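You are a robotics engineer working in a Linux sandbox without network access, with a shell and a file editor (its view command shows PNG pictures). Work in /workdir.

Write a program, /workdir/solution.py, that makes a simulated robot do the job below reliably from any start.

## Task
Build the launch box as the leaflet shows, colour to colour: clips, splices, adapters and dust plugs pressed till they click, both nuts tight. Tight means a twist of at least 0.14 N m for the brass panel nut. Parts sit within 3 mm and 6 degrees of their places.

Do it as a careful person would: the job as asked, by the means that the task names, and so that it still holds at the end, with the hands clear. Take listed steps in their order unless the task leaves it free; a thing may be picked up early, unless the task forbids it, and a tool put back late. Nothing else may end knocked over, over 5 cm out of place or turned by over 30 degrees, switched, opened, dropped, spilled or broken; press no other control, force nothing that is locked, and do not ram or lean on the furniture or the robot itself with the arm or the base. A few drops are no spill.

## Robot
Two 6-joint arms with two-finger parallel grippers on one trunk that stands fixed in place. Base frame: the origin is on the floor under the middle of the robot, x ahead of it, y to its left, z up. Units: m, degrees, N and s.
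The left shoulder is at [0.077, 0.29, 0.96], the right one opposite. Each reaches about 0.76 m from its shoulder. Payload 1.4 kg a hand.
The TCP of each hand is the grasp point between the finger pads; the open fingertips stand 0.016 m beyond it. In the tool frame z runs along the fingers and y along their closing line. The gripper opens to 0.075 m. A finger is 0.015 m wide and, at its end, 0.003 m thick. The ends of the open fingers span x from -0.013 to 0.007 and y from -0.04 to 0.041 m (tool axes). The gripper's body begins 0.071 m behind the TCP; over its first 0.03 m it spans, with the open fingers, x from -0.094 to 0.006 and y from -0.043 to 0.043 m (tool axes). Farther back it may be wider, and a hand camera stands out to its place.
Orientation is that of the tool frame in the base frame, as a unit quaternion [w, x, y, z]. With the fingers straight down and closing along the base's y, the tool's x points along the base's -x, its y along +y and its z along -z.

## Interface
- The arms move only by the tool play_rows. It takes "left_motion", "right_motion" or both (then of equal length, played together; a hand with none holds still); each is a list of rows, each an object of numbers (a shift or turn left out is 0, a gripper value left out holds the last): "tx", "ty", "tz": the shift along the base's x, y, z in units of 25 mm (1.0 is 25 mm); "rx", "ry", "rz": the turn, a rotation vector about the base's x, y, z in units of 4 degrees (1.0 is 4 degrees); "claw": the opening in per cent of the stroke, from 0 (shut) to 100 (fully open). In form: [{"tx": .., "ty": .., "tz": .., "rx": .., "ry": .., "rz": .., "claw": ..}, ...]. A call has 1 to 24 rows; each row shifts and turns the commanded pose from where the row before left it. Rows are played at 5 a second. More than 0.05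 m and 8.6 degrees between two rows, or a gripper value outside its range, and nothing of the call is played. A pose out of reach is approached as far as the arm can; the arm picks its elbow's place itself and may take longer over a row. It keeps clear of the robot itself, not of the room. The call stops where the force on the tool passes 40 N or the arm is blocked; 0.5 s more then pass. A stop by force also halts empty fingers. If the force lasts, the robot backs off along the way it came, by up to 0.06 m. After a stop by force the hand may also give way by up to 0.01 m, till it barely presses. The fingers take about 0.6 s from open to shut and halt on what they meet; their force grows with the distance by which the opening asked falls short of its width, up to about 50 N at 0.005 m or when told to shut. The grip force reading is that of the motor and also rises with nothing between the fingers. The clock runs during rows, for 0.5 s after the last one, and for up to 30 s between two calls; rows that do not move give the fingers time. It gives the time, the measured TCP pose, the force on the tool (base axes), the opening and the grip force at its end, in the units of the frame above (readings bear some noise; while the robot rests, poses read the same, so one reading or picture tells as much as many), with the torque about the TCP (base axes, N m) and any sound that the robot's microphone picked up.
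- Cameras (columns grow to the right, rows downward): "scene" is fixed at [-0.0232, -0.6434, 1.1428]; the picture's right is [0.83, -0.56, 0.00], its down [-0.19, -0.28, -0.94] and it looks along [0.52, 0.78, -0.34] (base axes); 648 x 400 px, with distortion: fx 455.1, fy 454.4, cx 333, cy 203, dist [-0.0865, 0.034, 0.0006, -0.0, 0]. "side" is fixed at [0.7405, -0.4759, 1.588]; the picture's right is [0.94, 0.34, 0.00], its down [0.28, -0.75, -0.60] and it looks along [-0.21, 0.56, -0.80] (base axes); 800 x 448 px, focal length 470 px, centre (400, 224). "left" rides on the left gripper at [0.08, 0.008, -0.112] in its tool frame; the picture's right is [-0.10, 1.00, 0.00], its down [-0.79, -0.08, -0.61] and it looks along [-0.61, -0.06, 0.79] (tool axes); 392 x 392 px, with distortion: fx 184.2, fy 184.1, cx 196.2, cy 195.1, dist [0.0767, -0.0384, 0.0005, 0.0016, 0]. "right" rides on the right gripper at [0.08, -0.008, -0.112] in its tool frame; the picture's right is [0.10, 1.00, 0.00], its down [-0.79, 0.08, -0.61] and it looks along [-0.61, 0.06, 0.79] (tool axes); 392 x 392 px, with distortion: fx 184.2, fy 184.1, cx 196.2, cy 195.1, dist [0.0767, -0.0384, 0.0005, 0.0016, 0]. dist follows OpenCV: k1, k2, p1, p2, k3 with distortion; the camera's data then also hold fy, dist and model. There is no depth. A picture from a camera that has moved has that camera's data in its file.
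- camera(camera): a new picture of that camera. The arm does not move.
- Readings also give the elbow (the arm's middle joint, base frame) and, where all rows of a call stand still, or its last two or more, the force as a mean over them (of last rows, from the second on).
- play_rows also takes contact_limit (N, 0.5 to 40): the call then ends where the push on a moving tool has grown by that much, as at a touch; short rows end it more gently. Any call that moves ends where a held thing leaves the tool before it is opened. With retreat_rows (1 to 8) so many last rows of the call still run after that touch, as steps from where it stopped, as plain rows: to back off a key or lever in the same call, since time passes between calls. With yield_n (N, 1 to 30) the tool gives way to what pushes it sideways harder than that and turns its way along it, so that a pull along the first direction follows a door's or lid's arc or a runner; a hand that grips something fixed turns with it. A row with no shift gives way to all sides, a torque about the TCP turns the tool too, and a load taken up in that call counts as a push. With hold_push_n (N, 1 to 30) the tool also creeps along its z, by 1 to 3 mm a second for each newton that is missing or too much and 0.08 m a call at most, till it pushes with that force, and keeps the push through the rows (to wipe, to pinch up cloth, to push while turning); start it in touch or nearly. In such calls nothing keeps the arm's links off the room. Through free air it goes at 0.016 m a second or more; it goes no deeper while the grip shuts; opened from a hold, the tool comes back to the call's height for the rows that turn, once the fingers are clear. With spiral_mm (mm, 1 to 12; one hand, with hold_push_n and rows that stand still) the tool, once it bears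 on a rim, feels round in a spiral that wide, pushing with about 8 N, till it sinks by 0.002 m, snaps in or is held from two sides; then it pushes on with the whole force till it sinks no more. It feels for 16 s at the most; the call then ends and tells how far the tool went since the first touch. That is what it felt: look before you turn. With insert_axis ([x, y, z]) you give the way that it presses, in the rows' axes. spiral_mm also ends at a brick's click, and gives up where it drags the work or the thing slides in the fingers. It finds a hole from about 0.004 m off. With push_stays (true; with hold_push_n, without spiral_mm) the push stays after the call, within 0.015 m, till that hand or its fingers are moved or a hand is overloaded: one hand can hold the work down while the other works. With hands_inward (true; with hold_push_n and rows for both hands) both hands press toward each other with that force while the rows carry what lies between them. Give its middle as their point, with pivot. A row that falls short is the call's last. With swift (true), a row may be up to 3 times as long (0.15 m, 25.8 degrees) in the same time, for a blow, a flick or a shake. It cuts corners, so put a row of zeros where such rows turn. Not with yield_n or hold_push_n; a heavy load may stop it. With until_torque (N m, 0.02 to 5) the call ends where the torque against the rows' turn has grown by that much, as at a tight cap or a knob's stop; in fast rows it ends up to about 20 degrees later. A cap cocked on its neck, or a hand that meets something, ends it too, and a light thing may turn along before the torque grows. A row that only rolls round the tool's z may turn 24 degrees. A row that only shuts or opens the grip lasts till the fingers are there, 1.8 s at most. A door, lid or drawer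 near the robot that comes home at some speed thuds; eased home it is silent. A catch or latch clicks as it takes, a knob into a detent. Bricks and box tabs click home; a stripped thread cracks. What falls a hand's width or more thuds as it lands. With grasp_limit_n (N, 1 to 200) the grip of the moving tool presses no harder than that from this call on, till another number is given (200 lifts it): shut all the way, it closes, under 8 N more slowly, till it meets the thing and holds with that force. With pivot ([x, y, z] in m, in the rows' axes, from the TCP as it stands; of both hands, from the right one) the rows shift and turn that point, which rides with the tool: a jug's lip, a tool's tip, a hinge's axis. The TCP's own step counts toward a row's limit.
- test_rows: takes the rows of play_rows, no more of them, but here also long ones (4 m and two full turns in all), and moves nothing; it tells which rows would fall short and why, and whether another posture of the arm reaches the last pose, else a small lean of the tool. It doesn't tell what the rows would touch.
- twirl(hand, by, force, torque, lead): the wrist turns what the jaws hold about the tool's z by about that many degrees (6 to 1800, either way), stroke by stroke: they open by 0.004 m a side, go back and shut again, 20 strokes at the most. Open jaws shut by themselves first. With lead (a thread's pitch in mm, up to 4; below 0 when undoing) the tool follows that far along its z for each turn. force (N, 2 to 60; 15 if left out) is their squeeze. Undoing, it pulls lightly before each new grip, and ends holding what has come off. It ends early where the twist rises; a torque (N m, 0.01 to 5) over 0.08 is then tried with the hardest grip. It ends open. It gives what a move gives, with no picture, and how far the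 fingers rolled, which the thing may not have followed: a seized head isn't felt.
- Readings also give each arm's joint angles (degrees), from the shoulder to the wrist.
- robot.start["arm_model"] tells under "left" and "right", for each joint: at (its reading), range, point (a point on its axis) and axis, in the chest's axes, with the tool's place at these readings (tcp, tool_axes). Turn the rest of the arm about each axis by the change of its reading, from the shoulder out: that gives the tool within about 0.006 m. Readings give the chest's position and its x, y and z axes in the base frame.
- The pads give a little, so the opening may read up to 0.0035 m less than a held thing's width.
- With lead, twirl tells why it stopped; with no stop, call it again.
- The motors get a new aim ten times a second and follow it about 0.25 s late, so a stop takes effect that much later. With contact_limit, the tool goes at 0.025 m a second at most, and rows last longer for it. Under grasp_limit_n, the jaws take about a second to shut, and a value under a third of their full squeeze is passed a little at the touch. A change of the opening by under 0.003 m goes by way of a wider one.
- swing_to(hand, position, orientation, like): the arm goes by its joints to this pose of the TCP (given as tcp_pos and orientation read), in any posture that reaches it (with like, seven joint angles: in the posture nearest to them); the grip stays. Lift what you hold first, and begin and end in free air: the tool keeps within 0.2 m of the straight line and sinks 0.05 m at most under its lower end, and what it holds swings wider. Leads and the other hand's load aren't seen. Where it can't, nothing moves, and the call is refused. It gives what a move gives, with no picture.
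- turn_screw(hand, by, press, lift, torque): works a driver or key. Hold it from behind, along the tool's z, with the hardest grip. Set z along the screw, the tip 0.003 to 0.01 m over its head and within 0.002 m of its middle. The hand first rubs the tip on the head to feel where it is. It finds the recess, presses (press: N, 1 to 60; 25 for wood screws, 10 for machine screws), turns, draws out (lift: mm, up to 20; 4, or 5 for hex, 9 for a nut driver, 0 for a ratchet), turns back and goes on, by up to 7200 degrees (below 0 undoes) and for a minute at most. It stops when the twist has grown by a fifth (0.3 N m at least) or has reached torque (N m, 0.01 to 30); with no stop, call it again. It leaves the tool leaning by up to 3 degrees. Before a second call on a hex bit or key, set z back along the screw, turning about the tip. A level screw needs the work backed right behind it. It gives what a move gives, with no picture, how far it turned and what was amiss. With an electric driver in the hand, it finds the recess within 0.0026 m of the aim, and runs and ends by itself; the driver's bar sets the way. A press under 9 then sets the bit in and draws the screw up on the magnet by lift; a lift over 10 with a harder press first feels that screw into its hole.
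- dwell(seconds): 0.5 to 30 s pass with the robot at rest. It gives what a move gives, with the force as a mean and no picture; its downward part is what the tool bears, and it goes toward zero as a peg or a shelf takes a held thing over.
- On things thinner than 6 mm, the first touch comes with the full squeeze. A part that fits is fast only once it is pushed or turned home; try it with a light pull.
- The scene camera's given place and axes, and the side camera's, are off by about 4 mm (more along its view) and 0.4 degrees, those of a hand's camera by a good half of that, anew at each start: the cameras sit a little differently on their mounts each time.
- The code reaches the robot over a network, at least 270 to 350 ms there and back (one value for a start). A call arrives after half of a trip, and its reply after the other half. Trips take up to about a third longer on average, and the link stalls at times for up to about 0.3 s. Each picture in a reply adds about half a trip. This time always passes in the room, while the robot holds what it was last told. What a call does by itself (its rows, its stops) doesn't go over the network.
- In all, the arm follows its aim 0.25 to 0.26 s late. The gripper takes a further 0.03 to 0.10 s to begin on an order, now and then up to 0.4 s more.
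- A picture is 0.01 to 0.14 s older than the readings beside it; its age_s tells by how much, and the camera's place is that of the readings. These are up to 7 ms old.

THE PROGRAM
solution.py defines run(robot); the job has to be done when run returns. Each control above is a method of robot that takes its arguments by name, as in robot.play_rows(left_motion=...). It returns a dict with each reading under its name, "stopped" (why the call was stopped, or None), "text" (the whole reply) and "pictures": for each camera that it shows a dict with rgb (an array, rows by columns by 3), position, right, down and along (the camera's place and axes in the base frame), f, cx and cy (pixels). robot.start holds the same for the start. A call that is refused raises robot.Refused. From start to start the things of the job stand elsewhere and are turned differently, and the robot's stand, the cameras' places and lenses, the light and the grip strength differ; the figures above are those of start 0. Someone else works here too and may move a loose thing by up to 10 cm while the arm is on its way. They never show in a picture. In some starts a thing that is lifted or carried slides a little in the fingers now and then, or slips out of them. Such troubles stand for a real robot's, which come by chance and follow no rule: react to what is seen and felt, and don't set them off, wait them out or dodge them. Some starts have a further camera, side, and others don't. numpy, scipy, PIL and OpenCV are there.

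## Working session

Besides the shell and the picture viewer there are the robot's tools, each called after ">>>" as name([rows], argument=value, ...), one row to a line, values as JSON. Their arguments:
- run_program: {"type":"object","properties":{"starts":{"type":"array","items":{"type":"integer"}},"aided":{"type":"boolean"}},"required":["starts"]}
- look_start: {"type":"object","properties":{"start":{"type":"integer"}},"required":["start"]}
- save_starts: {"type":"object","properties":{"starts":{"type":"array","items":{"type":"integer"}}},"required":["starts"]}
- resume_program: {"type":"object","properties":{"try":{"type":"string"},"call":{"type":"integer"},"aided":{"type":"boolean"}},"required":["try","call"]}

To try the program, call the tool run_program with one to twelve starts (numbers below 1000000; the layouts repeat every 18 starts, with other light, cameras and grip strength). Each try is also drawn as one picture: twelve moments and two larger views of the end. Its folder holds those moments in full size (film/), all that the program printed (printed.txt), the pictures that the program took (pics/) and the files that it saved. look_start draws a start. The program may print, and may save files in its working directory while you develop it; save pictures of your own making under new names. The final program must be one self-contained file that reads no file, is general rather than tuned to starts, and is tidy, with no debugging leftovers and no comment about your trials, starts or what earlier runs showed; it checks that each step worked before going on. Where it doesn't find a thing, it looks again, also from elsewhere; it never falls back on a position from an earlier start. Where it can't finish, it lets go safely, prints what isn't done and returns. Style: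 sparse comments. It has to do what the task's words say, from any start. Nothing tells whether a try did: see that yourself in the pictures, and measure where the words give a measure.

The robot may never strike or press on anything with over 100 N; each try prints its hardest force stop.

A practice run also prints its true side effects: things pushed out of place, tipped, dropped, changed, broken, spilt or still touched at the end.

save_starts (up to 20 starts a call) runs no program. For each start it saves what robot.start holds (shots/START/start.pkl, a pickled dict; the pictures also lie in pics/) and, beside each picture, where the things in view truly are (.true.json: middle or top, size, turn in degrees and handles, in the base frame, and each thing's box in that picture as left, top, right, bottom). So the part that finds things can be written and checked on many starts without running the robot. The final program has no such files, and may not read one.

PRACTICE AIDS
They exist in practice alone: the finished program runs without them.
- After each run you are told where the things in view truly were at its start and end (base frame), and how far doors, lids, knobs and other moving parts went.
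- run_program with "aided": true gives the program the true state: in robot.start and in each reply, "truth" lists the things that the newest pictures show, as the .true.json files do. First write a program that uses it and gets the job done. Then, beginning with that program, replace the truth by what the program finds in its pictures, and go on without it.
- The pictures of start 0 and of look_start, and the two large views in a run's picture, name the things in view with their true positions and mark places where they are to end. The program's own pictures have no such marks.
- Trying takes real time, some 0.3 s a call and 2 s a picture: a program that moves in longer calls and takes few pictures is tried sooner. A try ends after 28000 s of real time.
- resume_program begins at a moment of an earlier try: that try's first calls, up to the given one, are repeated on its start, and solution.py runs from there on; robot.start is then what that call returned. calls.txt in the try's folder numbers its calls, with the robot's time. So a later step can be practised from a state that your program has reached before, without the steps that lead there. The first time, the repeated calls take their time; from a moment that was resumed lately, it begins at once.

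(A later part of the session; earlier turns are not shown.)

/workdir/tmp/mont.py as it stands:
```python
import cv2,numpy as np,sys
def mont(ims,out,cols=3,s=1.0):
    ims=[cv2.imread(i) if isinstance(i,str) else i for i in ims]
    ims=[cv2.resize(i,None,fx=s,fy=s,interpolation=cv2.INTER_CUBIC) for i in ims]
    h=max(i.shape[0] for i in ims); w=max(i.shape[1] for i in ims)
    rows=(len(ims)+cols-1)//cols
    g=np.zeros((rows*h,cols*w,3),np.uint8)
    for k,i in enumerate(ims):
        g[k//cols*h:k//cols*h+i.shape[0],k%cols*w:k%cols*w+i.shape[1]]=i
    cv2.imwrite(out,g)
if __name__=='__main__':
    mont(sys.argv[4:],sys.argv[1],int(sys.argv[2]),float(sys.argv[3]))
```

```bash
cd /workdir; cat src/c_arm.py
```

```text
# ---------------------------------------------------------------- arms

STROKE = 0.075
TIP = 0.0155
CHEST = np.array([0.06, 0.0, 0.96])
BACKLASH = rad([0.17, 0.04, 0, 0, 0.05, 0.03])
FRICTION = rad([0.26, 0.85, 0.55, 0.42, 0.35, 0.45])
READY = rad([0, 22, 85, 70, 0, 0])
STIFFNESS = np.array([150, 150, 150, 13, 13, 11])
SCATTER = rad([0.025, 0.09, 0.11, 0.07, 0.07, 0.03])


# Along a finger in the tool's frame: z, the x of its flared edge, its thickness (mm).
FINGER = np.array([(15.5, -5, 2), (0, -19, 4.5), (-20, -37, 11), (-40, -57, 21), (-50, -72, 27), (-58, -96, 33)])


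def finger_points(width):
    out = []
    for z in np.r_[15.5:-1:-3.1, -4:-60:-6]:
        back, thick = (np.interp(-z, -FINGER[:, 0], FINGER[:, i]) for i in (1, 2))
        out += [(x, y, z) for x in np.linspace(back, 6, 4 + int(-back / 9)) for y in (0, thick)]
    one = np.array(out) * MM + [0, width / 2, 0]
    return np.r_[one, one * [1, -1, 1]]


def hand_pieces(width):
    """The corners of the convex pieces that the hand's own camera sees of it."""
    rings = [np.array([(x, width / MM / 2 + y, z) for x in (back, 6) for y in (0, thick)]) for z, back, thick in FINGER]
    body = np.array(list(itertools.product((-96, 8), (-52, 52), (-56, -100))))
    return [np.r_[a, b] * [1, e, 1] * MM for a, b in zip(rings, rings[1:]) for e in (-1, 1)] + [body * MM]


def body_points():
    body = itertools.product(np.linspace(-96, 8, 7), np.linspace(-52, 52, 7), (-60, -95))
    camera = [(x + 13 * np.cos(a), y, z + 13 * np.sin(a)) for x, z in ((80, -112), (45, -125))
              for y in (-22, 0, 22) for a in np.arange(8) * np.pi / 4]
    wrist = itertools.product((-80, -8), (-36, 0, 36), (-130, -170))
    return np.array([*body, *camera, *wrist]) * MM


BODY = body_points()
FINGER_PAIR = finger_points(0.0)


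def hand_points(width):
    side = np.repeat([1, -1], len(FINGER_PAIR) // 2)[:, None] * [0, width / 2, 0]
    return np.r_[FINGER_PAIR + side, BODY]


class Trouble(Exception):
    """A step went wrong in a way that looking again may mend."""


class Rig:
    """Kalman filter over the trunk's lean, each arm's errors and the places of case and panel."""
    SLOT = {'left': np.r_[0:24, 48:54], 'right': np.r_[24:54], 'case': np.r_[54:57], 'panel': np.r_[57:60]}

    def __init__(self):
        # Per joint: offset, flex under gravity, play under gravity; then the camera's mount.
        mean = rad([0] * 6 + [0, .05, .04, .2, .15, 0] + [0, 0, 0, .07, .08, 0] + [0] * 6)
        spread = np.r_[rad([.5, .7, .8, 2.3, 1.3, 2.3, 0, .025, .07, .1, .2, 0, 0, 0, 0, .07, .04, .05]),
                       [2.2 * MM] * 3, rad([.25] * 3)]
        self.x = np.r_[mean, mean, np.array([0, 0, -4, 0, -15, 0]) * MM, np.zeros(6)]
        self.P = np.diag(np.r_[spread, spread, np.array([8, 4, 3.5, 4, 6, 8]) * MM, np.ones(6)] ** 2)

    def place(self, name):
        return flat(*self.x[self.SLOT[name]])

    def reset(self, name, T, shift=0.03, turn=0.2):
        i = self.SLOT[name]
        self.x[i] = T[0, 3], T[1, 3], yaw_of(T)
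        self.P[i], self.P[:, i] = 0, 0
        self.P[i, i] = np.array([shift, shift, turn]) ** 2

    def update(self, view, name, M, information):
        """Takes in a sighting M of case or panel; False if it does not fit what is known."""
        arm = view.arm
        i = np.r_[self.SLOT[arm.side], self.SLOT[name]]

        def misfit(v):
            camera = arm.tool_at(view.q, view.lash, v) @ twist(v[33:]) @ arm.mount(v)
            return untwist(inv(flat(*v[30:33])) @ camera @ M)

        x = self.x
        for _ in range(2):
            r, J = jacobian(misfit, np.r_[x[i], np.zeros(6)], 1e-5)
            noise = J[:, 33:] * np.repeat([0.4 * MM, rad(0.11)], 3)
            H = np.zeros((6, len(x)))
            H[:, i] = J[:, :33]
            S = H @ self.P @ H.T + noise @ noise.T + np.linalg.inv(information)
            gain = self.P @ H.T @ np.linalg.inv(S)
            surprise = r + H @ (self.x - x)
            x = self.x - gain @ surprise
        if surprise @ np.linalg.solve(S, surprise) > 40:
            return False
        self.x, self.P = x, self.P - gain @ S @ gain.T
        return True


def between(A, B, s):
    return pose(rot(s * rotvec(B[:3, :3] @ A[:3, :3].T)) @ A[:3, :3], A[:3, 3] + s * (B[:3, 3] - A[:3, 3]))


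def gap(A, B):
    """Shift and turn from A to B in the base's axes."""
    return np.r_[B[:3, 3] - A[:3, 3], rotvec(B[:3, :3] @ A[:3, :3].T)]


class Arm:
    """q holds the joints as read, aim the joints as commanded, tool the true pose of the TCP."""
    WEIGHT = np.array([1 / MM, 1 / MM, 0.6 / MM, 1 / rad(1.6), 1 / rad(1.6), 1 / rad(1.0)])

    def __init__(self, robot, side, rig):
        self.robot, self.side, self.rig = robot, side, rig
        self.base = shoulder(side)
        self.lash = np.zeros(6)
        self.stiction = FRICTION[:, None] * [-1, 1] - rad([0, 0.2, 0, 0.05, 0, 0])[:, None]
        self.load = None
        self.clicks = 0
        self.q = None
        self.read(robot.start)
        self.aim = self.q
        self.camera = inv(forward(side, self.q)) @ View(robot.start['pictures'][side]).T

    def read(self, reply):
        j, e = reply[self.side + '_joint angles'], SIGN[self.side]
        w, *xyz = reply[self.side + '_orientation']
        q = self.fused(rad([e * j[0], j[1], j[3], j[4], e * (j[5] - 90), e * j[6]]),
                       pose(Rotation.from_quat([*xyz, w]).as_matrix(), reply[self.side + '_tcp_pos']), rad(0.04))
        if self.q is not None:
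            self.lash = np.clip(self.lash - (q - self.q), -BACKLASH, BACKLASH)
        self.q, self.reply = q, reply
        self.width = reply[self.side + '_grip_width']
        self.force = np.array(reply[self.side + '_force'])
        self.twist = reply[self.side + '_torque'][2]
        self.clicks += 'snap' in reply['text']

    def call(self, control, **arguments):
        try:
            self.read(getattr(self.robot, control)(**arguments))
        except self.robot.Refused as refusal:
            raise Trouble(f'{control} was refused: {refusal}')

    @property
    def lag(self):
        """How far each joint's command must lead, backward and forward, to move it."""
        if self.load is None or not self.load.weight:
            return self.stiction
        return self.stiction + (self.levers(self.load.grip)[2] * self.load.weight / STIFFNESS)[:, None]

    def fused(self, q, T, turn):
        """Joint angles that agree best with their rounded readings and with the tool's pose."""
        weight = 1 / np.repeat([0.07 * MM, turn], 3)
        J = tool_jacobian(self.side, q) * weight[:, None]
        return q + np.linalg.solve(J.T @ J + np.eye(6) / rad(0.04) ** 2, J.T @ (gap(forward(self.side, q), T) * weight))

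    def error(self, q, lash, x=None):
        x = self.rig.x[Rig.SLOT[self.side]] if x is None else x
        g = gravity(self.side, q)
        return x[:6] + x[6:12] * g + x[12:18] * np.tanh(g / 0.05) + lash

    def tool_at(self, q, lash, x=None):
        return self.trunk(x) @ forward(self.side, q + self.error(q, lash, x))

    def trunk(self, x=None):
        x = self.rig.x[Rig.SLOT[self.side]] if x is None else x
        return shifted(turned(np.eye(4), x[27:30], CHEST), x[24:27])

    def mount(self, x=None):
        x = self.rig.x[Rig.SLOT[self.side]] if x is None else x
        return self.camera @ twist(x[18:24])

    @property
    def tool(self):
        return self.tool_at(self.q, self.lash)

    def solve(self, T):
        """Joint readings that put the true TCP at T, or None."""
        q = inverse(self.side, inv(self.trunk()) @ T)
        return None if q is None else q - self.error(q - self.error(q, 0), 0)

    def play(self, stops, opening=None, pace=0.04, **options):
        """Commands a run through joint vectors, in rows no longer than pace."""
        aims, turn = [self.aim], rad(18 if options.get('swift') else 8)
        for q in stops:
            q0 = aims[-1]
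            poses = [forward(self.side, q0 + (q - q0) * s) for s in np.linspace(0, 1, 9)]
            steps = np.array([gap(a, b) for a, b in zip(poses, poses[1:])])
            n = int(8 * max(norm(steps[:, :3], axis=1).max() / pace, norm(steps[:, 3:], axis=1).max() / turn)) + 1
            aims += [q0 + (q - q0) * (k + 1) / n for k in range(n)]
        for first in range(0, len(aims) - 1, 24):
            part = aims[first:first + 25]
            poses = [forward(self.side, q) for q in part]
            rows = [dict(zip(('tx', 'ty', 'tz', 'rx', 'ry', 'rz'), (gap(a, b) / np.repeat([0.025, rad(4)], 3)).tolist()))
                    for a, b in zip(poses, poses[1:])]
            if opening is not None:
                rows[0]['claw'] = float(np.clip(100 * opening / STROKE, 0, 100))
            self.call('play_rows', **{self.side + '_motion': rows}, **options)
            self.aim = part[-1]
            stop = self.reply['stopped'] or 'out of reach' in self.reply['text'] and 'out of reach'
            if stop:
                self.relax()
                if 'until_torque' in options:
                    return stop
                raise Trouble(f'the {self.side} arm stopped: {stop}')

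    def grip(self, opening, **options):
        self.play([self.aim], opening, **options)

    def push(self, force):
        self.call('play_rows', **{self.side + '_motion': [{}] * 10}, hold_push_n=force)

    def sweep(self, stops, opening=None, pace=0.04):
        self.play(stops, opening, pace, **({} if self.load else {'swift': True}))
        self.lash = -BACKLASH * np.tanh((self.aim - self.q) / rad(0.1))

    def swing(self, aim):
        """Sets the joints' aims exactly, which rows do not."""
        aim, e = np.clip(aim, Q_LOW + rad(0.3), Q_HIGH - rad(0.3)), SIGN[self.side]
        T, a = forward(self.side, aim), np.degrees(aim).tolist()
        *xyz, w = Rotation.from_matrix(T[:3, :3]).as_quat().tolist()
        self.call('swing_to', hand=self.side, position=T[:3, 3].tolist(), orientation=[w, *xyz],
                  like=[e * a[0], a[1], 0.0, a[2], a[3], 90 + e * a[4], e * a[5]])
        self.aim = aim

    def relax(self):
        """Commands the arm to where it is, so that no joint is about to slip."""
        self.swing(self.q + self.lag.mean(1))

    def levers(self, grip=np.eye(4)):
        points, axes, T = chain(self.side, self.q + self.error(self.q, 0))
        return np.vstack([np.cross(axes, (T @ grip)[:3, 3] - points).T, axes.T])

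    def correction(self, goal, grip=np.eye(4), weight=WEIGHT, joints=range(6), later=()):
        """The joint turns that gain more than their stick and slip would cost, and the present miss.

        Joints in later are left for a later move but count as free."""
        J, e = self.levers(grip) * weight[:, None], gap(self.tool @ grip, goal) * weight
        scatter = (norm(J, axis=0) * SCATTER) ** 2
        options = []
        for n in range(len(joints) + 1):
            for free in map(list, itertools.combinations(joints, n)):
                dq = np.zeros(6)
                dq[free + list(later)] = np.linalg.lstsq(J[:, free + list(later)], e, rcond=1e-4)[0]
                rest = e - J @ dq
                beyond = np.maximum(Q_LOW - self.q - dq, self.q + dq - Q_HIGH) + rad(1.5)
                dq[list(later)] = 0
                options.append((rest @ rest + scatter[free].sum() + 1e4 * (beyond[free] > 0).sum(), dq, rest))
        return min(options, key=lambda o: o[0])[1], options[0][2] / weight

    def lead(self, way):
        return way * np.maximum(way * np.where(way > 0, self.lag[:, 1], self.lag[:, 0]), way * (self.aim - self.q))

    def learn(self, way, before):
        trail = self.aim - self.q - (self.lag - self.stiction)[:, 0]
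        for j in np.flatnonzero(way * (self.q - before) > rad(0.05)):
            seen = way[j] * np.clip(way[j] * trail[j], 0.2 * FRICTION[j], 1.8 * FRICTION[j])
            self.stiction[j, int(way[j] > 0)] += 0.3 * (seen - self.stiction[j, int(way[j] > 0)])

    def nudge(self, dq, free_air=True):
        """Turns joints by dq, allowing for friction and backlash; the others keep their aim."""
        way, before = np.sign(dq), self.q
        self.swing(np.where(way, self.q + dq + self.lash + way * BACKLASH + self.lead(way), self.aim))
        if free_air:
            self.learn(way, before)

    def dip(self, depth, grip=np.eye(4), free_air=False):
        """Lowers or lifts by the shoulder alone, along an arc that is known beforehand."""
        self.nudge(np.eye(6)[1] * -depth / self.levers(grip)[2, 1], free_air)

    def glide(self, goal, pace=0.012, opening=None, free_air=True):
        """A straight move in which each joint's command leads by its friction."""
        start, before = self.tool, self.q
        d = gap(start, goal)
        n = int(max(norm(d[:3]) / pace, norm(d[3:]) / rad(300 * pace))) + 1
        q, aims, lag = before, [], self.lag
        way = np.sign(self.correction(goal)[0]) if norm(d[:3]) < 0.03 else np.ones(6)
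        free = way != 0
        for k in range(n):
            T, last = between(start, goal, (k + 1) / n), q
            for _ in range(4):
                J = tool_jacobian(self.side, q) * self.WEIGHT[:, None] * free
                e = gap(self.tool_at(q, np.where(free, -BACKLASH * way, self.lash)), T) * self.WEIGHT
                step = np.linalg.lstsq(J, e, rcond=1e-4)[0]
                q = np.clip(q + step / max(1, abs(step).max() / 0.1), Q_LOW + rad(1), Q_HIGH - rad(1))
                way = np.where(q > last, 1, -1) * free
            lead = np.where(way > 0, lag[:, 1], lag[:, 0])
            if k == 0:
                aims.append(np.where(free, before + 0.8 * lead, self.aim))
            aims.append(np.where(free, np.clip(q + lead, Q_LOW, Q_HIGH), self.aim))
        self.play(aims, opening)
        if free_air:
            self.learn(way, before)

    def roll(self, start, angle, about, **options):
        """Turns the tool from the pose start about an upright axis; returns why it stopped early."""
        steps = np.linspace(0, angle, int(abs(angle) / rad(14 if options.get('swift') else 6)) + 2)
        path = [self.solve(turned(start, UP * a, about)) for a in steps]
        if any(q is None for q in path):
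            raise Trouble('no room to turn the wrist')
        path = np.array(path) + (self.q - path[0]) * np.linspace(1, 0, len(path))[:, None] ** 4
        way = np.tanh(np.gradient(path, axis=0) / rad(0.05))
        return self.play(path + self.lag.mean(1) + way * (0.4 * np.ptp(self.lag, axis=1) + BACKLASH), **options)

    def settle(self, goal, grip=np.eye(4), weight=WEIGHT, tolerance=1.0, tries=5, **joints):
        """Nudges until the weighted miss is within tolerance; returns that miss."""
        for left in range(tries, -1, -1):
            dq, miss = self.correction(goal, grip, weight, **joints)
            if not left or norm(miss * weight) < tolerance or not dq.any():
                return miss
            self.nudge(dq)

    def look(self):
        view = View(self.robot.camera(camera=self.side)['pictures'][self.side])
        view.arm, view.lash, view.width = self, self.lash, self.width
        view.q = self.fused(self.q, view.T @ inv(self.camera), rad(0.02))
        self.locate(view)
        return view

    def locate(self, view):
        view.tool = self.tool_at(view.q, view.lash)
        view.T = view.tool @ self.mount()
        view.fingers = view.covered([apply(view.tool, X) for X in hand_pieces(view.width + 1.5 * MM)])
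        view.hand = view.hidden = grown(view.fingers, 3)
```

```bash
cd /workdir; cat src/d_world.py src/e_plan.py src/g_job.py
```

```text
# ---------------------------------------------------------------- what stands where

FREE = np.eye(6)
CASE, PANEL = Model(case_solids()), Model(panel_solids())
SHUT_CASE = Model(case_solids(), raised(panel_solids(), LEDGE))
SEATED_PANEL = Model(panel_solids(), raised(case_solids(), -LEDGE))
FORM = dict(SHAPE, case=CASE, panel=PANEL)
KINDS = {RED: ['clip'], ORANGE: ['spool'], PURPLE: ['splice'], WARM: ['spool', 'nut', 'adapter', 'plug'],
         GREEN: ['adapter', 'plug'], TEAL: ['adapter', 'plug'], BLUE: ['adapter', 'plug']}
AREA = dict(spool=2500e-6, clip=560e-6, splice=300e-6, nut=420e-6, adapter=430e-6, plug=230e-6)
CELL = 0.005
CELLS = np.stack(np.meshgrid(np.arange(0.24, 0.86, CELL), np.arange(-0.52, 0.78, CELL), TABLE), -1)[:, :, 0]


class Thing:
    """A part, the case, the panel or a fixture. Once fitted, its pose is kept in the frame of what it is on."""

    def __init__(self, kind, hue=None, T=None, form=None):
        self.kind, self.hue, self.local, self.own_form = kind, hue, T, form
        self.on = None
        self.blobs, self.misses = [], []
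        self.known = False

    @property
    def form(self):
        return self.own_form or FORM[self.kind]

    @property
    def T(self):
        return self.local if self.on is None else self.on.T @ self.local

    @property
    def centre(self):
        return apply(self.T, self.form.middle)

    @property
    def hull(self):
        return apply(self.T, self.form.hull)

    @property
    def level(self):
        """Upright on the bare table."""
        return tilt_of(self.T) < rad(6) and self.T[2, 3] < TABLE + 3 * MM

    def put(self, T):
        if self.on is None:
            self.local = T
        else:
            self.on.put(T @ inv(self.local))

    def doubt(self, kind):
        """How unlike that kind the part's blobs are."""
        if self.known:
            return 0.0 if kind == self.kind else np.inf
        area = np.median([b.area(self.centre) for b in self.blobs])
        saturation = np.median([b.saturation for b in self.blobs])
        tint = self.hue == WARM and kind != 'spool' and (saturation > 0.48) != (kind == 'nut')
        return 3 * abs(np.log(area / AREA[kind])) + tint + 1 / len(self.blobs)

    def sighted(self, blob, height):
        self.blobs.append(blob)
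        self.local = pose(p=triangulate(self.blobs, height) - self.form.middle)
        centre, self.kind = self.centre, min(KINDS[self.hue], key=self.doubt)
        self.local = pose(p=centre - self.form.middle)


def triangulate(blobs, height, weight=0.03):
    across = [np.eye(3) - np.outer(b.ray, b.ray) for b in blobs]
    return np.linalg.solve(sum(across) + weight * np.outer(UP, UP),
                           sum(A @ b.eye for A, b in zip(across, blobs)) + weight * height * UP)


def rests(kind):
    """The orientations in which a part can come to rest, each with the turns to try and a handicap."""
    shape, half, full = SHAPE[kind], rad(np.arange(0, 180, 22.5)), rad(np.arange(0, 360, 22.5))
    turns = [0.0] if shape.lathed else half
    out = [(np.eye(3), turns, 1.0)] + [(R, full, 1.25) for R in shape.sides()]
    return out + [(rot_x(np.pi), turns, 1.35)] * (kind in ('nut', 'clip', 'splice'))


class Bench:
    """All that is known of the table top."""

    def __init__(self):
        self.case, self.panel = Thing('case'), Thing('panel')
        self.parts, self.fixtures, self.strays = [], [], []
        self.off_table = np.zeros((0, 3))

    @property
    def frames(self):
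        return [t for t in (self.case, self.panel) if t.local is not None]

    @property
    def things(self):
        return self.frames + self.parts + self.fixtures

    @property
    def shut(self):
        return self.panel.on is not None

    def model(self, frame):
        return frame.form if not self.shut else SHUT_CASE if frame is self.case else SEATED_PANEL

    def on_show(self):
        return [p for p in self.parts if p.on and (not self.shut or p.kind in ('nut', 'adapter', 'plug'))]

    @staticmethod
    def clearance(X, things, cap=0.02):
        for thing in things:
            near = X[norm(X - thing.centre, axis=1) < thing.form.radius + cap]
            if len(near):
                cap = min(cap, thing.form.distances(apply(inv(thing.T), near)).min())
        return cap

    def first_hit(self, eye, rays):
        """How far each ray goes before it meets case or panel."""
        return np.min([np.full(len(rays), np.inf)] + [
            f.form.cast(apply(inv(f.T), eye), rays @ f.T[:3, :3])[0] for f in self.frames], axis=0)

    def in_plain_sight(self, eye, centre, radius):
        X = centre + radius * np.array([[0, 0, 0], [1, 0, 0], [-1, 0, 0], [0, 1, 0], [0, -1, 0]])
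        return (self.first_hit(eye, unit(X - eye)) > norm(X - eye, axis=1) - radius).all()

    # ------------------------------------------------------------ case and panel

    def mask(self, view, frame):
        """Hides from edge fits what the frame's model leaves out."""
        load = view.arm.load
        pieces = [p.hull for p in self.on_show()]
        if load and load.thing is not frame:
            pieces += [apply(view.tool @ load.grip, np.vstack(rings(s))) for s in load.thing.form.solids]
        view.hidden = view.hand | view.covered(pieces, 3)

    def marks(self, frame):
        if frame is self.panel:
            return [(CLASS[k], c) for _, c, _, k in PANEL.paint]
        wound = {p.hue for p in self.parts if p.on and p.kind == 'spool'}
        return [(CLASS[k], np.array([x, y, 30 if CLASS[k] in wound else 9]) * MM) for k, (x, y) in HUBS.items()]

    def guesses(self, view, frame):
        """Poses of the frame that put its coloured marks on blobs."""
        marks, z = self.marks(frame), TABLE if frame.on is None else frame.T[2, 3]
        blobs = {hue: view.blobs(hue)[:6] for hue, _ in marks}
        out = []
        for (hue_a, a), (hue_b, b) in itertools.combinations(marks, 2):
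            for A, B in itertools.product(blobs[hue_a], blobs[hue_b] * (norm(b - a) > 0.07)):
                A, B = A.at_height(z + a[2]), B.at_height(z + b[2])
                if abs(norm((B - A)[:2]) / norm((b - a)[:2]) - 1) < 0.16:
                    R = rot_z(bearing(B - A) - bearing(b - a))
                    T = pose(R, (A + B) / 2 - R @ (a + b) / 2)
                    uv = np.int32(np.clip(view.pixel(apply(T, [c for _, c in marks])) + 0.5, 0, view.size - 1))
                    hits = np.mean(view.colours[uv[:, 1], uv[:, 0]] == [hue for hue, _ in marks])
                    if hits >= 0.5 or frame is self.case:
                        out.append((hits, T))
        return [T for _, T in sorted(out, key=lambda o: -o[0])[:4]]

    def spot(self, view, frame, spread, least=130, search=True):
        """The frame's pose in the camera's frame and the information on it, or None."""
        model, camera = self.model(frame), inv(view.T)
        self.mask(view, frame)
        fits = [(None, 0.0, None)]
        if frame.local is not None:
            fits.append(fit_edges(view, model, camera @ frame.T, (6, 4, 2.5, 2), spread, least))
        if search and fits[-1][1] < 0.7 and not (self.shut and frame is self.case):
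            for T, turn in itertools.product(self.guesses(view, frame), rad([0, -7, 7])):
                if fits[-1][1] < 0.7:
                    fits.append(fit_edges(view, model, camera @ T @ pose(rot_z(turn)), (9, 6, 4, 2.5, 2),
                                          np.maximum(spread, [0.02, 0.02, 0, 0, 0, 0.1]), max(least, 130)))
        M, score, information = max(fits, key=lambda f: f[1])
        view.score = score
        return (M, information) if score > 0.58 else None

    def track(self, view, frame, **options):
        """Updates where the frame stands; returns its pose as this view has it, or None."""
        found = self.spot(view, frame, [5 * MM, 5 * MM, 1.5 * MM, rad(0.4), rad(0.4), rad(2)], **options)
        if found is None:
            return None
        T = view.T @ found[0]
        frame.put(flat(T[0, 3], T[1, 3], yaw_of(T), TABLE if frame.on is None else frame.T[2, 3]))
        return T

    def calibrate(self, view):
        """Feeds the view's sightings of case and panel to the rig; returns how many were taken."""
        rig, taken = view.arm.rig, 0
        for frame in (self.case, self.panel)[:1 if self.shut else 2]:
            view.arm.locate(view)
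            found = self.spot(view, frame, [0.02] * 3 + [0.08] * 3)
            if found is None:
                continue
            T = view.T @ found[0]
            fits = frame.local is not None and rig.update(view, frame.kind, *found)
            if not fits and (frame.local is None or view.score > 0.7 and norm(gap(frame.T, T)[:2]) > 0.015):
                rig.reset(frame.kind, T)
                fits = rig.update(view, frame.kind, *found)
            if fits:
                frame.put(rig.place(frame.kind))
                taken += 1
        view.arm.locate(view)
        return taken

    # ------------------------------------------------------------ the table

    def chart(self, views):
        """Finds the table's extent and the white things on it: trays and the leaflet."""
        seen, grey, white = np.zeros((3,) + CELLS.shape[:2])
        for view in views:
            uv = view.pixel(CELLS)
            view.hidden = view.hand | view.covered([t.hull for t in self.frames], 3)
            shown = view.shows(uv) & (norm(CELLS - view.T[:3, 3], axis=-1) < 0.45)
            shown &= (CELLS - view.T[:3, 3]) @ view.T[:3, 2] > 0.05
            uv = np.int32(uv[shown] + 0.5)
            rgb = cv2.blur(view.balanced, (3, 3))[uv[:, 1], uv[:, 0]]
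            light, saturation = rgb.mean(1), hue_saturation(rgb)[1]
            light /= np.percentile(light[saturation < 0.2], 35)
            seen[shown] += 1
            grey[shown] += (saturation < 0.13) & (light < 1.5)
            white[shown] += (saturation < 0.25) & (light > 1.5)
        self.maps = seen, grey, white
        self.fixtures = []
        white = cv2.morphologyEx(np.uint8(white > 0.5 * seen), cv2.MORPH_CLOSE, np.ones((3, 3), np.uint8))
        for outline in cv2.findContours(white, cv2.RETR_EXTERNAL, cv2.CHAIN_APPROX_NONE)[0]:
            X = CELLS[outline[:, 0, 1], outline[:, 0, 0], :2]
            if cv2.contourArea(outline) * CELL ** 2 > 0.002:
                (x, y), (dx, dy), turn = cv2.minAreaRect(np.float32(X / MM))
                kind, height = ('leaflet', 50) if X[:, 0].max() > 0.8 else ('tray', 7)
                form = Solids([box(0, 0, 0, height, dx + 5, dy + 5)])
                self.fixtures.append(Thing(kind, T=flat(x * MM, y * MM, rad(turn)), form=form))
        bare = cv2.morphologyEx(np.uint8(grey > 0.5 * seen), cv2.MORPH_OPEN, np.ones((7, 7), np.uint8))
        outlines = cv2.findContours(bare, cv2.RETR_EXTERNAL, cv2.CHAIN_APPROX_SIMPLE)[0]
        top = cv2.fillConvexPoly(np.zeros_like(bare), cv2.convexHull(max(outlines, key=cv2.contourArea)), 1)
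        self.off_table = CELLS[::3, ::3][(top[::3, ::3] == 0) | (CELLS[::3, ::3, 0] < 0.31)]

    # ------------------------------------------------------------ small parts

    def paint(self, view, hue, but=None):
        """Where this colour shows without there being a loose part."""
        pieces = [p.hull for p in self.on_show() if p.hue == hue and p is not but]
        for frame in [self.panel] if self.shut else self.frames:
            pieces += [apply(frame.T, np.vstack(rings(s))) for s in frame.form.paint if CLASS[s[3]] == hue]
        if self.shut and hue == WARM:
            pieces.append(apply(self.case.T, np.vstack(rings(CASE.paint[0]))))
        load = view.arm.load
        if load and load.thing is not but:
            pieces.append(apply(view.tool @ load.grip, load.thing.form.hull))
        return view.covered(pieces, 4)

    def height_for(self, blob):
        """The likely height of a blob's middle."""
        on_panel = self.shut and (abs(apply(inv(self.case.T), blob.at_height(TABLE + 0.06))[:2]) < CASE.size[:2] / 2).all()
        return TABLE + (0.06 if on_panel else 0.01)

    def notice(self, view):
        """Adds the loose parts that the view shows and forgets those that it shows to be gone."""
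        eye = view.T[:3, 3]
        ignored = view.covered([t.hull for t in self.fixtures if t.kind == 'leaflet'])
        for hue in HUES:
            loose, met = [p for p in self.parts if p.hue == hue and not p.on], []
            paint = self.paint(view, hue)
            for blob in view.blobs(hue, paint):
                part = min(loose, key=lambda p: blob.miss(p.centre) - p.form.radius, default=None)
                if part is None or blob.miss(part.centre) > part.form.radius + 7 * MM:
                    X = blob.at_height(self.height_for(blob))
                    plausible = (blob.whole and 0.27 < X[0] < 0.82 and -0.52 < X[1] < 0.76 and norm(X - eye) < 0.42
                                 and 90e-6 < blob.area(X) < 5000e-6 and not ignored[tuple(blob.pixels.T[::-1])].all()
                                 and not any(k == hue and blob.miss(Y) < 0.012 for k, Y in self.strays))
                    if not plausible:
                        continue
                    part = Thing(KINDS[hue][0], hue)
                    loose.append(part)
                    self.parts.append(part)
                if part not in met and not part.known and blob.whole:
                    part.sighted(blob, self.height_for(blob))
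                met.append(part)
            for part in loose:
                if part not in met and self.surely_gone(view, part, paint):
                    self.parts.remove(part)

    def surely_gone(self, view, part, paint):
        eye, place = view.T[:3, 3], view.covered([part.hull], 2)
        load = view.arm.load
        held = load and view.covered([apply(view.tool @ load.grip, load.thing.form.hull)], 3)[place].any()
        return (norm(part.centre - eye) < 0.34 and view.shows(view.pixel(part.hull), 6).all() and place.any()
                and not held and not (view.hand | paint | (view.colours > 0))[place].any()
                and self.in_plain_sight(eye, part.centre, 6 * MM))

    def blob_of(self, view, part):
        near = [b for b in view.blobs(part.hue, self.paint(view, part.hue, part))
                if b.miss(part.centre) < part.form.radius + 7 * MM]
        return max(near, key=lambda b: b.angle * np.exp(-(b.miss(part.centre) / part.form.radius) ** 2), default=None)

    def patch(self, view, part, centre, radius):
        eye, screened = view.T[:3, 3], view.fingers.copy()
        if not self.in_plain_sight(eye, centre, radius):
            v, u = np.nonzero(view.covered([centre + radius * np.r_[np.eye(3), -np.eye(3)] * 1.8]))
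            near = self.first_hit(eye, view.rays(np.c_[u, v]) @ view.T[:3, :3].T) < norm(centre - eye) - radius
            screened[v[near], u[near]] = True
        others = [p.hull for p in self.parts if p.hue == part.hue and not p.on and p is not part]
        return Patch(view, part.hue, centre, radius, screened, self.paint(view, part.hue, part) | view.covered(others, 3))

    def identify(self, part, views):
        """Finds a part's kind and pose from two views; False if they show no such part."""
        blobs = [self.blob_of(view, part) for view in views]
        if None in blobs:
            return False
        X = triangulate(blobs, part.centre[2], 0.003)
        if max(b.miss(X) for b in blobs) > 5 * MM:
            return False
        big = np.mean([b.area(X) for b in blobs]) > 1000e-6
        kinds = [k for k in KINDS[part.hue] if (k == 'spool') == big] or KINDS[part.hue]
        radius = max(SHAPE[k].radius for k in kinds) + 3 * MM
        patches = [self.patch(view, part, X, radius) for view in views]
        fits = []
        for kind in kinds:
            shape = SHAPE[kind]
            brass = part.hue == WARM and not big and (np.mean([b.saturation for b in blobs]) > 0.48) != (kind == 'nut')
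            for R, turns, handicap in rests(kind):
                middle = X - UP * (0.01 * big)
                trials = [pose(rot_z(a) @ R, middle - rot_z(a) @ R @ shape.middle) for a in turns]
                T = min(trials, key=lambda T: sum(np.sum(p.misfit(shape, T) ** 2) for p in patches))
                T, cost = fit_part(shape, patches, T, FREE[[0, 1, 2, 5]], [0.01, 0.01, 0.01, 0.5], 4)
                fits.append((cost * handicap * (1 + 0.5 * brass), kind, T))
        cost, kind, T = min(fits, key=lambda f: f[0])
        self.fits = fits
        lift = apply(T, SHAPE[kind].hull)[:, 2].min() - TABLE
        if lift > 3.5 * MM:
            leaning, less = fit_part(SHAPE[kind], patches, T, FREE, [0.01] * 3 + [0.5] * 3, 8)
            if less < 0.7 * cost:
                T, cost = leaning, less
        else:
            T = shifted(T, -UP * lift)
        part.kind, part.local, part.known, part.cost = kind, T, True, cost
        return True
# ---------------------------------------------------------------- where to look from and how to get there

def viewpoints(bench, arm, target, distances=(0.18, 0.22, 0.27)):
    """Poses from which the hand camera sees the target clear of the hand, the best first."""
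    ahead, options = bearing(target - arm.base), []
    for turn, pitch, gaze, distance in itertools.product(rad([0, -45, 45, -90, 90]), rad([-20, -10, 0, 10, 20, 30, 40]),
                                                         rad([2, 16]), distances):
        R = downward(ahead + turn, pitch)
        sight = R @ [-np.sin(gaze), 0, np.cos(gaze)]
        T = pose(R, target - distance * sight - R @ arm.camera[:3, 3])
        q = inverse(arm.side, T)
        if slack(q) > 7 and T[2, 3] > TABLE + 0.06:
            cost = distance / 0.05 + (np.arccos(-sight[2]) / rad(22)) ** 2 + abs(q - arm.q).max() / rad(100)
            options.append((cost, T, sight))
    for _, T, sight in sorted(options, key=lambda o: o[0]):
        if (slack(arm.solve(T)) > 2 and bench.clearance(apply(T, hand_points(STROKE)), bench.things, 0.03) > 0.025
                and bench.in_plain_sight(apply(T, arm.camera[:3, 3]), target, 0.012)):
            yield T, sight


def calibration_poses(arm, target, count, rng):
    """Poses with widely different wrist angles that all show the target."""
    out = []
    for _ in range(20000):
        R = rot(rad(rng.normal(0, 16, 3)) * [1, 1, 0]) @ downward(rng.uniform(-np.pi, np.pi))
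        sight = R @ arm.camera[:3, :3] @ unit(np.array([rng.uniform(-0.5, 0.5), rng.uniform(-0.65, -0.25), 1]))
        T = pose(R, target - rng.uniform(0.22, 0.32) * sight - R @ arm.camera[:3, 3])
        q = inverse(arm.side, T)
        if slack(q) > 10 and R[2, 2] < -0.75 and 0.875 < T[2, 3] < 0.97 and 0.3 < T[0, 3] < 0.62:
            out.append((q[5], T))
            if len(out) == 5 * count:
                break
    return [T for _, T in sorted(out, key=lambda o: o[0] * np.sign(0.01 - arm.q[5]))[2::5]]


def route(bench, arm, goal, opening):
    """Joint vectors that lead to the goal over everything on the table."""
    end = arm.solve(goal)
    if slack(end) < 0:
        raise Trouble('a pose is out of reach')
    X = hand_points(opening)[::3]
    if arm.load:
        X = np.r_[X, apply(arm.load.grip, outline(arm.load.thing))]

    def line(a, b):
        return list(np.linspace(a, b, int(abs((b - a) / rad([5, 6, 8, 8, 10, 20])).max()) + 2))

    def farthest(path):
        return max(apply(arm.tool_at(q, 0), X)[:, 0].max() for q in path)

    path = line(arm.q, end)
    if farthest(path) > max(0.67, farthest([arm.q, end]) + 0.01):
        via = np.r_[(arm.q[0] + end[0]) / 2, rad([40, 90, 50]), (arm.q[4:] + end[4:]) / 2]
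        path = line(arm.q, via) + line(via, end)[1:]
    lifts, spare = [], 0.012 if arm.load and arm.load.weight else 0.0
    for q in path:
        Y = apply(arm.tool_at(q, 0), X)
        floor = np.full(len(Y), TABLE + 0.05)
        if bench.case.local is not None:
            over = (abs(apply(inv(bench.case.T), Y)[:, :2]) < CASE.size[:2] / 2 + 0.035).all(1)
            floor[over] = TABLE + (0.1 if bench.shut else 0.08)
        elif not arm.load:
            floor += 0.06
        lifts.append(max(0.0, (floor + spare - Y[:, 2]).max()))
    stops = []
    for i, q in enumerate(path):
        lift = max(lifts[max(i - 1, 0):i + 2])
        high = inverse(arm.side, shifted(forward(arm.side, q), UP * lift))
        stops.append(high if slack(high) > 1 else q + FREE[1] * lift / tool_jacobian(arm.side, q)[2, 1])
    return stops + [end]


def outline(thing):
    """Points all over a thing's footprint, in its own frame."""
    if thing.kind in SHAPE:
        return thing.form.hull
    x, y = (np.linspace(-s / 2, s / 2, int(s / 0.02) + 2) for s in thing.form.size[:2])
    return np.array(list(itertools.product(x, y, [0.0])))
# ---------------------------------------------------------------- the job

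SURVEY = {'left': [(0.38, 0.1), (0.62, 0.12), (0.62, 0.36), (0.62, 0.58), (0.38, 0.58), (0.38, 0.34)],
          'right': [(0.38, -0.36), (0.62, -0.36), (0.66, -0.17), (0.62, 0.02), (0.38, 0.06), (0.4, -0.16)]}


class Job:
    def __init__(self, robot):
        self.rig, self.bench = Rig(), Bench()
        self.left, self.right = Arm(robot, 'left', self.rig), Arm(robot, 'right', self.rig)
        self.active = None
        self.rng = np.random.default_rng(0)

    # ------------------------------------------------------------ moving about and looking

    def park(self, arm):
        rest = READY - FREE[0] * SIGN[arm.side] * rad(50)
        arm.sweep(route(self.bench, arm, arm.tool_at(rest, 0), STROKE), STROKE)

    def travel(self, arm, goal, opening=None):
        if self.active is not arm:
            self.park(self.left if arm is self.right else self.right)
            self.active = arm
        stops = route(self.bench, arm, goal, max(arm.width, opening or 0))
        arm.sweep([q + (arm.lag - arm.stiction)[:, 0] for q in stops], opening, 0.03 if arm.load else 0.045)

    def look_at(self, arm, target, unlike=None, **options):
        for T, sight in viewpoints(self.bench, arm, target, **options):
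            if unlike is None or sight @ unit(target - unlike.T[:3, 3]) < np.cos(rad(24)):
                self.travel(arm, T, STROKE)
                return arm.look()
        return None

    def nearer_arm(self, X):
        return self.left if norm(X - self.left.base) < max(0.56, norm(X - self.right.base)) else self.right

    def calibrate(self, arm, count):
        views, taken = [], 0
        for _ in range(3):
            for T in calibration_poses(arm, self.bench.case.centre, max(count - taken, 2), self.rng):
                self.travel(arm, T, STROKE)
                views.append(arm.look())
                taken += self.bench.calibrate(views[-1]) > 0
            if taken >= count - 1:
                return views
        raise Trouble(f'the {arm.side} hand does not see the case well')

    def survey(self):
        bench, views = self.bench, []
        for arm, count in ((self.left, 7), (self.right, 6)):
            for x, y in SURVEY[arm.side]:
                view = self.look_at(arm, np.array([x, y, TABLE]), distances=(0.28, 0.32))
                if view:
                    views.append(view)
                    bench.calibrate(view)
            if bench.case.local is None:
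                raise Trouble('the case is not to be seen')
            views += self.calibrate(arm, count)
        for view in views:
            view.arm.locate(view)
        for frame in bench.frames:
            frame.put(self.rig.place(frame.kind))
        bench.chart(views)
        for view in views:
            bench.notice(view)
        for view in views:
            bench.notice(view) if False else None
        self.views = views

    def inspect(self, part):
        arm = self.nearer_arm(part.centre)
        first = self.look_at(arm, part.centre)
        second = self.look_at(arm, part.centre, first)
        return self.bench.identify(part, [first, second])
```

```bash
cd /workdir; cat tmp/dev.py tmp/p11.py tmp/truth.py tmp/q.py tmp/show.py; ls runs | tail -30; du -sh runs
```

```text
# ---- development wrapper
import pickle, time, os, sys, traceback
np.set_printoptions(precision=2, suppress=True, linewidth=200)
deg = np.degrees
LOG = []
def note(r):
    return [l for l in r['text'].split('\n') if not l.startswith(('time:', 'left_', 'right_', 'chest', 'left joints', 'right joints', 'stopped'))]
class Spy:
    def __init__(s, robot): s.r = robot; s.start = robot.start; s.n = 0; s.truth = robot.start.get('truth'); s.tag = ''; s.Refused = robot.Refused; s.t = 0
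    def __getattr__(s, name):
        if name.startswith('_'): raise AttributeError(name)
        def call(**kw):
            r = getattr(s.r, name)(**kw); s.n += 1
            if name == 'camera': s.pic = r['pictures'][kw['camera']]; s.truth = r.get('truth')
            else:
                s.t = r['time']
                if note(r) or r['stopped']: print('  !', s.n, name, r['stopped'], str(note(r))[:150])
            return r
        return call
_look = Arm.look
def look(a):
    v = _look(a); r = a.robot
    if hasattr(r, 'pic'):
        v.index = len(LOG); LOG.append(dict(kind='cam', tag='%s %s' % (r.tag, sys._getframe(1).f_code.co_name), h=a.side, pic=r.pic, truth=r.truth, T=v.T, tool=v.tool, q=v.q, lash=v.lash, width=v.width, n=r.n, t=r.t))
    return v
Arm.look = look
def run(robot):
    robot = Spy(robot); job = Job(robot); b = job.bench; t0 = time.process_time(); pairs = []
    _spot = Bench.spot
    try:
        job.survey(); print('survey', robot.t, 'cpu', time.process_time() - t0, len(b.parts), 'parts', len(b.fixtures), 'fixtures', 'panel', b.panel.local is not None)
        order = sorted([p for p in b.parts if len(p.blobs) > 1 and p.centre[0] < .78], key=lambda p: p.centre[1])[:20]
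        for p in order:
            arm = job.nearer_arm(p.centre); robot.tag = 'inspect'
            A = job.look_at(arm, p.centre); B = A and job.look_at(arm, p.centre, A)
            pairs.append((p.hue, p.centre, A and A.index, B and B.index))
    finally:
        print('time', robot.t)
        pickle.dump(LOG, open('log.pkl', 'wb'))
        pickle.dump(dict(start=robot.start, rig=(job.rig.x, job.rig.P), pairs=pairs, n=len(getattr(job, 'views', []))), open('state.pkl', 'wb'))
import json,glob,sys
def truth(s):
    out=[]
    for f in sorted(glob.glob(f'/workdir/shots/{s}/pics/*.true.json')):
        for t in json.load(open(f))['things']:
            if not any(o['name']==t['name'] and o['centre']==t['centre'] for o in out): out.append(t)
    return out
if __name__=='__main__':
    for s in range(18):
        T=truth(s)
        print('START',s,len(T))
        for t in sorted(T,key=lambda t:t['name']):
            print('   ',t['name'],t['centre'],t['size'],t['yaw'],t['tilt'],{k:v for k,v in t.items() if k not in('name','centre','size','yaw','tilt','box','foot_top_z')})
E6 = np.eye(6)
def W(pos, tilt, yaw, z=None): return 1 / np.r_[pos * MM, pos * MM, (z or pos) * MM, rad(tilt), rad(tilt), rad(yaw)]
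def shot(a, tag):
    v = a.look()
    LOG.append(dict(kind='cam', tag=tag, h=a.side, pic=a.robot.pic, truth=a.robot.truth, T=v.T, tool=v.tool, q=v.q, aim=a.aim, lash=v.lash, width=a.width, n=a.robot.n)); return v
def tight(v):
    cam = inv(v.T) @ v.tool
    v.hand = np.any([v.covered(apply(cam, X)) for X in hand_pieces(v.width + .0015)], 0)
def down_to(a, G, grip=np.eye(4), weight=None):
    weight = W(.6, 1.5, 1.5) if weight is None else weight
    a.glide(shifted(G @ inv(grip), UP * .007)); m0 = a.correction(G, grip, weight, (), (1,))[1]
    m = a.settle(G, grip, weight, 1.2, 3, joints=(0, 3, 4, 5), later=(1,)); h = (a.tool @ grip)[2, 3] - G[2, 3]
    for k in range(3):
        d = (a.tool @ grip)[2, 3] - G[2, 3]
        if d < .0009: break
        a.dip(d - .0002, grip, True)
    print('   down: first miss', m0[:2] * 1e3, 'gap %.1f' % (h * 1e3), 'dips', k, 'end', gap(G, a.tool @ grip) * np.repeat([1e3, 57.3], 3))
def take(c, a, name, kind, colour, near, yaw, tip, opening, force=35, pitch=0):
    sh = SHAPE[kind]; P = tpose(thing(c, name, near))
    for k in range(2):
        G = grasp_pose(P, yaw(P), tip, pitch); go(a, G, opening, .04); v = shot(a, 'hover'); P0, P = P, tpose(thing(c, name, P[:2, 3], True))
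        if norm(P[:3, 3] - P0[:3, 3]) < .005: break
    P, cost = fit_part(sh, [Patch(v, colour, apply(P, sh.middle), sh.radius + .003)], P, E6[[0, 1, 5]], [.01, .01, .2])
    G = grasp_pose(P, yaw(P), tip, pitch); down_to(a, G); a.relax(); a.grip(0, grasp_limit_n=force)
    v = shot(a, 'shut'); tight(v)
    y = a.tool[:3, 1]; d = 0 if sh.round else wrap(np.arctan2(y[1], y[0]) - yaw_of(P), np.pi / 2); P = P @ pose(rot_z(d))
    P, cost = fit_part(sh, [Patch(v, colour, apply(P, sh.middle), sh.radius + .003)], P, E6[:2], [.005, .005]); H = inv(v.tool) @ P
    print('took', name, err(a, G), 'w %.1f' % (a.width * 1e3), 'in hand', H[:3, 3] * 1e3, 'cost %.3f' % cost)
    a.glide(shifted(a.tool, UP * .04)); return H
def see_seat(c, a, model, held, tag, name='case'):
    v = shot(a, tag)
    for X in held: v.hidden = v.hidden | v.covered(apply(inv(v.T) @ v.tool, X), 2)
    for X in c.seated: v.hidden = v.hidden | v.covered(apply(inv(v.T) @ c.rig.place('case'), X), 3)
    M, sc, Hs = fit_edges(v, model, inv(v.T) @ c.rig.place(name), (6, 4, 2.5, 2), (.004, .02)); LOG[-1].update(M=M, sc=sc); F = v.T @ M
    print('   %s score %.2f' % (tag, sc), gap(c.rig.place(name), F) * np.repeat([1e3, 57.3], 3)); c.rig.reset(name, F, .001, .01); return F
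def peck(c, a, H, hull, seat, model, offsets, tag, weight, depth=.005):
    """seat: the part's pose in the case when its foot touches the entrance"""
    G = c.rig.place('case') @ seat; go(a, G @ inv(H), None, .025); held = [apply(H, hull)]
    G = see_seat(c, a, model, held, tag) @ seat; a.glide(shifted(G @ inv(H), UP * .007))
    for off in offsets:
        S = seat @ pose(p=np.r_[off, 0] * MM)
        for k in range(3):
            if k or off is offsets[0]: F = see_seat(c, a, model, held, tag)
            m0 = a.correction(F @ S, H, weight, (), (1,))[1]
            if k and norm(m0 * weight) < 1.3: break
            m = a.settle(F @ S, H, weight, 1.0, 3, joints=(0, 3, 4, 5), later=(1,))
        h = (a.tool @ H)[2, 3] - (F @ S)[2, 3]; a.dip(h + depth, H); e = untwist(inv(F @ seat) @ a.tool @ H) * np.repeat([1e3, 57.3], 3)
        print(tag, 'off', off, 'looks', k, 'gap %.1f' % (h * 1e3), 'end', e, 'F', a.force); shot(a, tag + ' touch')
        if e[2] < -2.3: return F
        a.dip(e[2] * MM - .004, H, True)
def press(a, F, seat, H, push, rows=10, **kw):
    r = raw(a, [{}] * rows, hold_push_n=push, **kw); print('   press', push, untwist(inv(F @ seat) @ a.tool @ H) * np.repeat([1e3, 57.3], 3), a.force, 'w %.1f' % (a.width * 1e3)); return 'snap' in r['text']
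def let_go(a, extra=.008):
    a.relax(); a.grip(min(a.width + extra, .075)); a.glide(shifted(a.tool, UP * .04)); shot(a, 'left')
def resume(robot, path):
    c = begin(robot, path); c.L.lag = FRICTION[:, None] * [-1, 1] - rad([0, 0.2, 0, 0.05, 0, 0])[:, None]; c.L.relax()
    c.seated = [apply(seat_at(*xy, 4), SHAPE['spool'].hull) for xy in HUBS.values()]; c.panel = Model(panel_solids()); return c
import pickle,sys,cv2,numpy as np
sys.path.insert(0,'/workdir/tmp')
from mont import mont
run,tag,cols,s=sys.argv[1],sys.argv[2],int(sys.argv[3]),float(sys.argv[4])
L=pickle.load(open(f'/workdir/runs/{run}/log.pkl','rb'))
C=[(i,l) for i,l in enumerate(L) if l['kind']=='cam' and any(t in l['tag'] for t in tag.split(','))]
if len(sys.argv)>5: C=[C[int(k)] for k in sys.argv[5].split(',')]
crop=[int(v) for v in sys.argv[6].split(',')] if len(sys.argv)>6 else [0,0,392,300]
ims=[]
for i,l in C:
    im=cv2.resize(np.ascontiguousarray(l['pic']['rgb'][crop[1]:crop[3],crop[0]:crop[2],::-1]),None,fx=s,fy=s,interpolation=cv2.INTER_CUBIC)
    cv2.putText(im,f"{i} {l['tag']}",(3,14),0,.5,(255,255,255),1); ims.append(im)
mont(ims,'/workdir/tmp/a.png',cols)
006_start15
007_start15
008_start15
009_start15
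010_start15
011_start12
011_start9
012_start9
013_start12
014_start12
015_start12
016_start9
017_start15
018_start15
019_start15
020_start15
021_start15
022_start15
023_start18
023_start19
023_start20
023_start21
023_start22
023_start23
023_start24
023_start25
023_start26
023_start27
023_start28
023_start29
923M	runs
```

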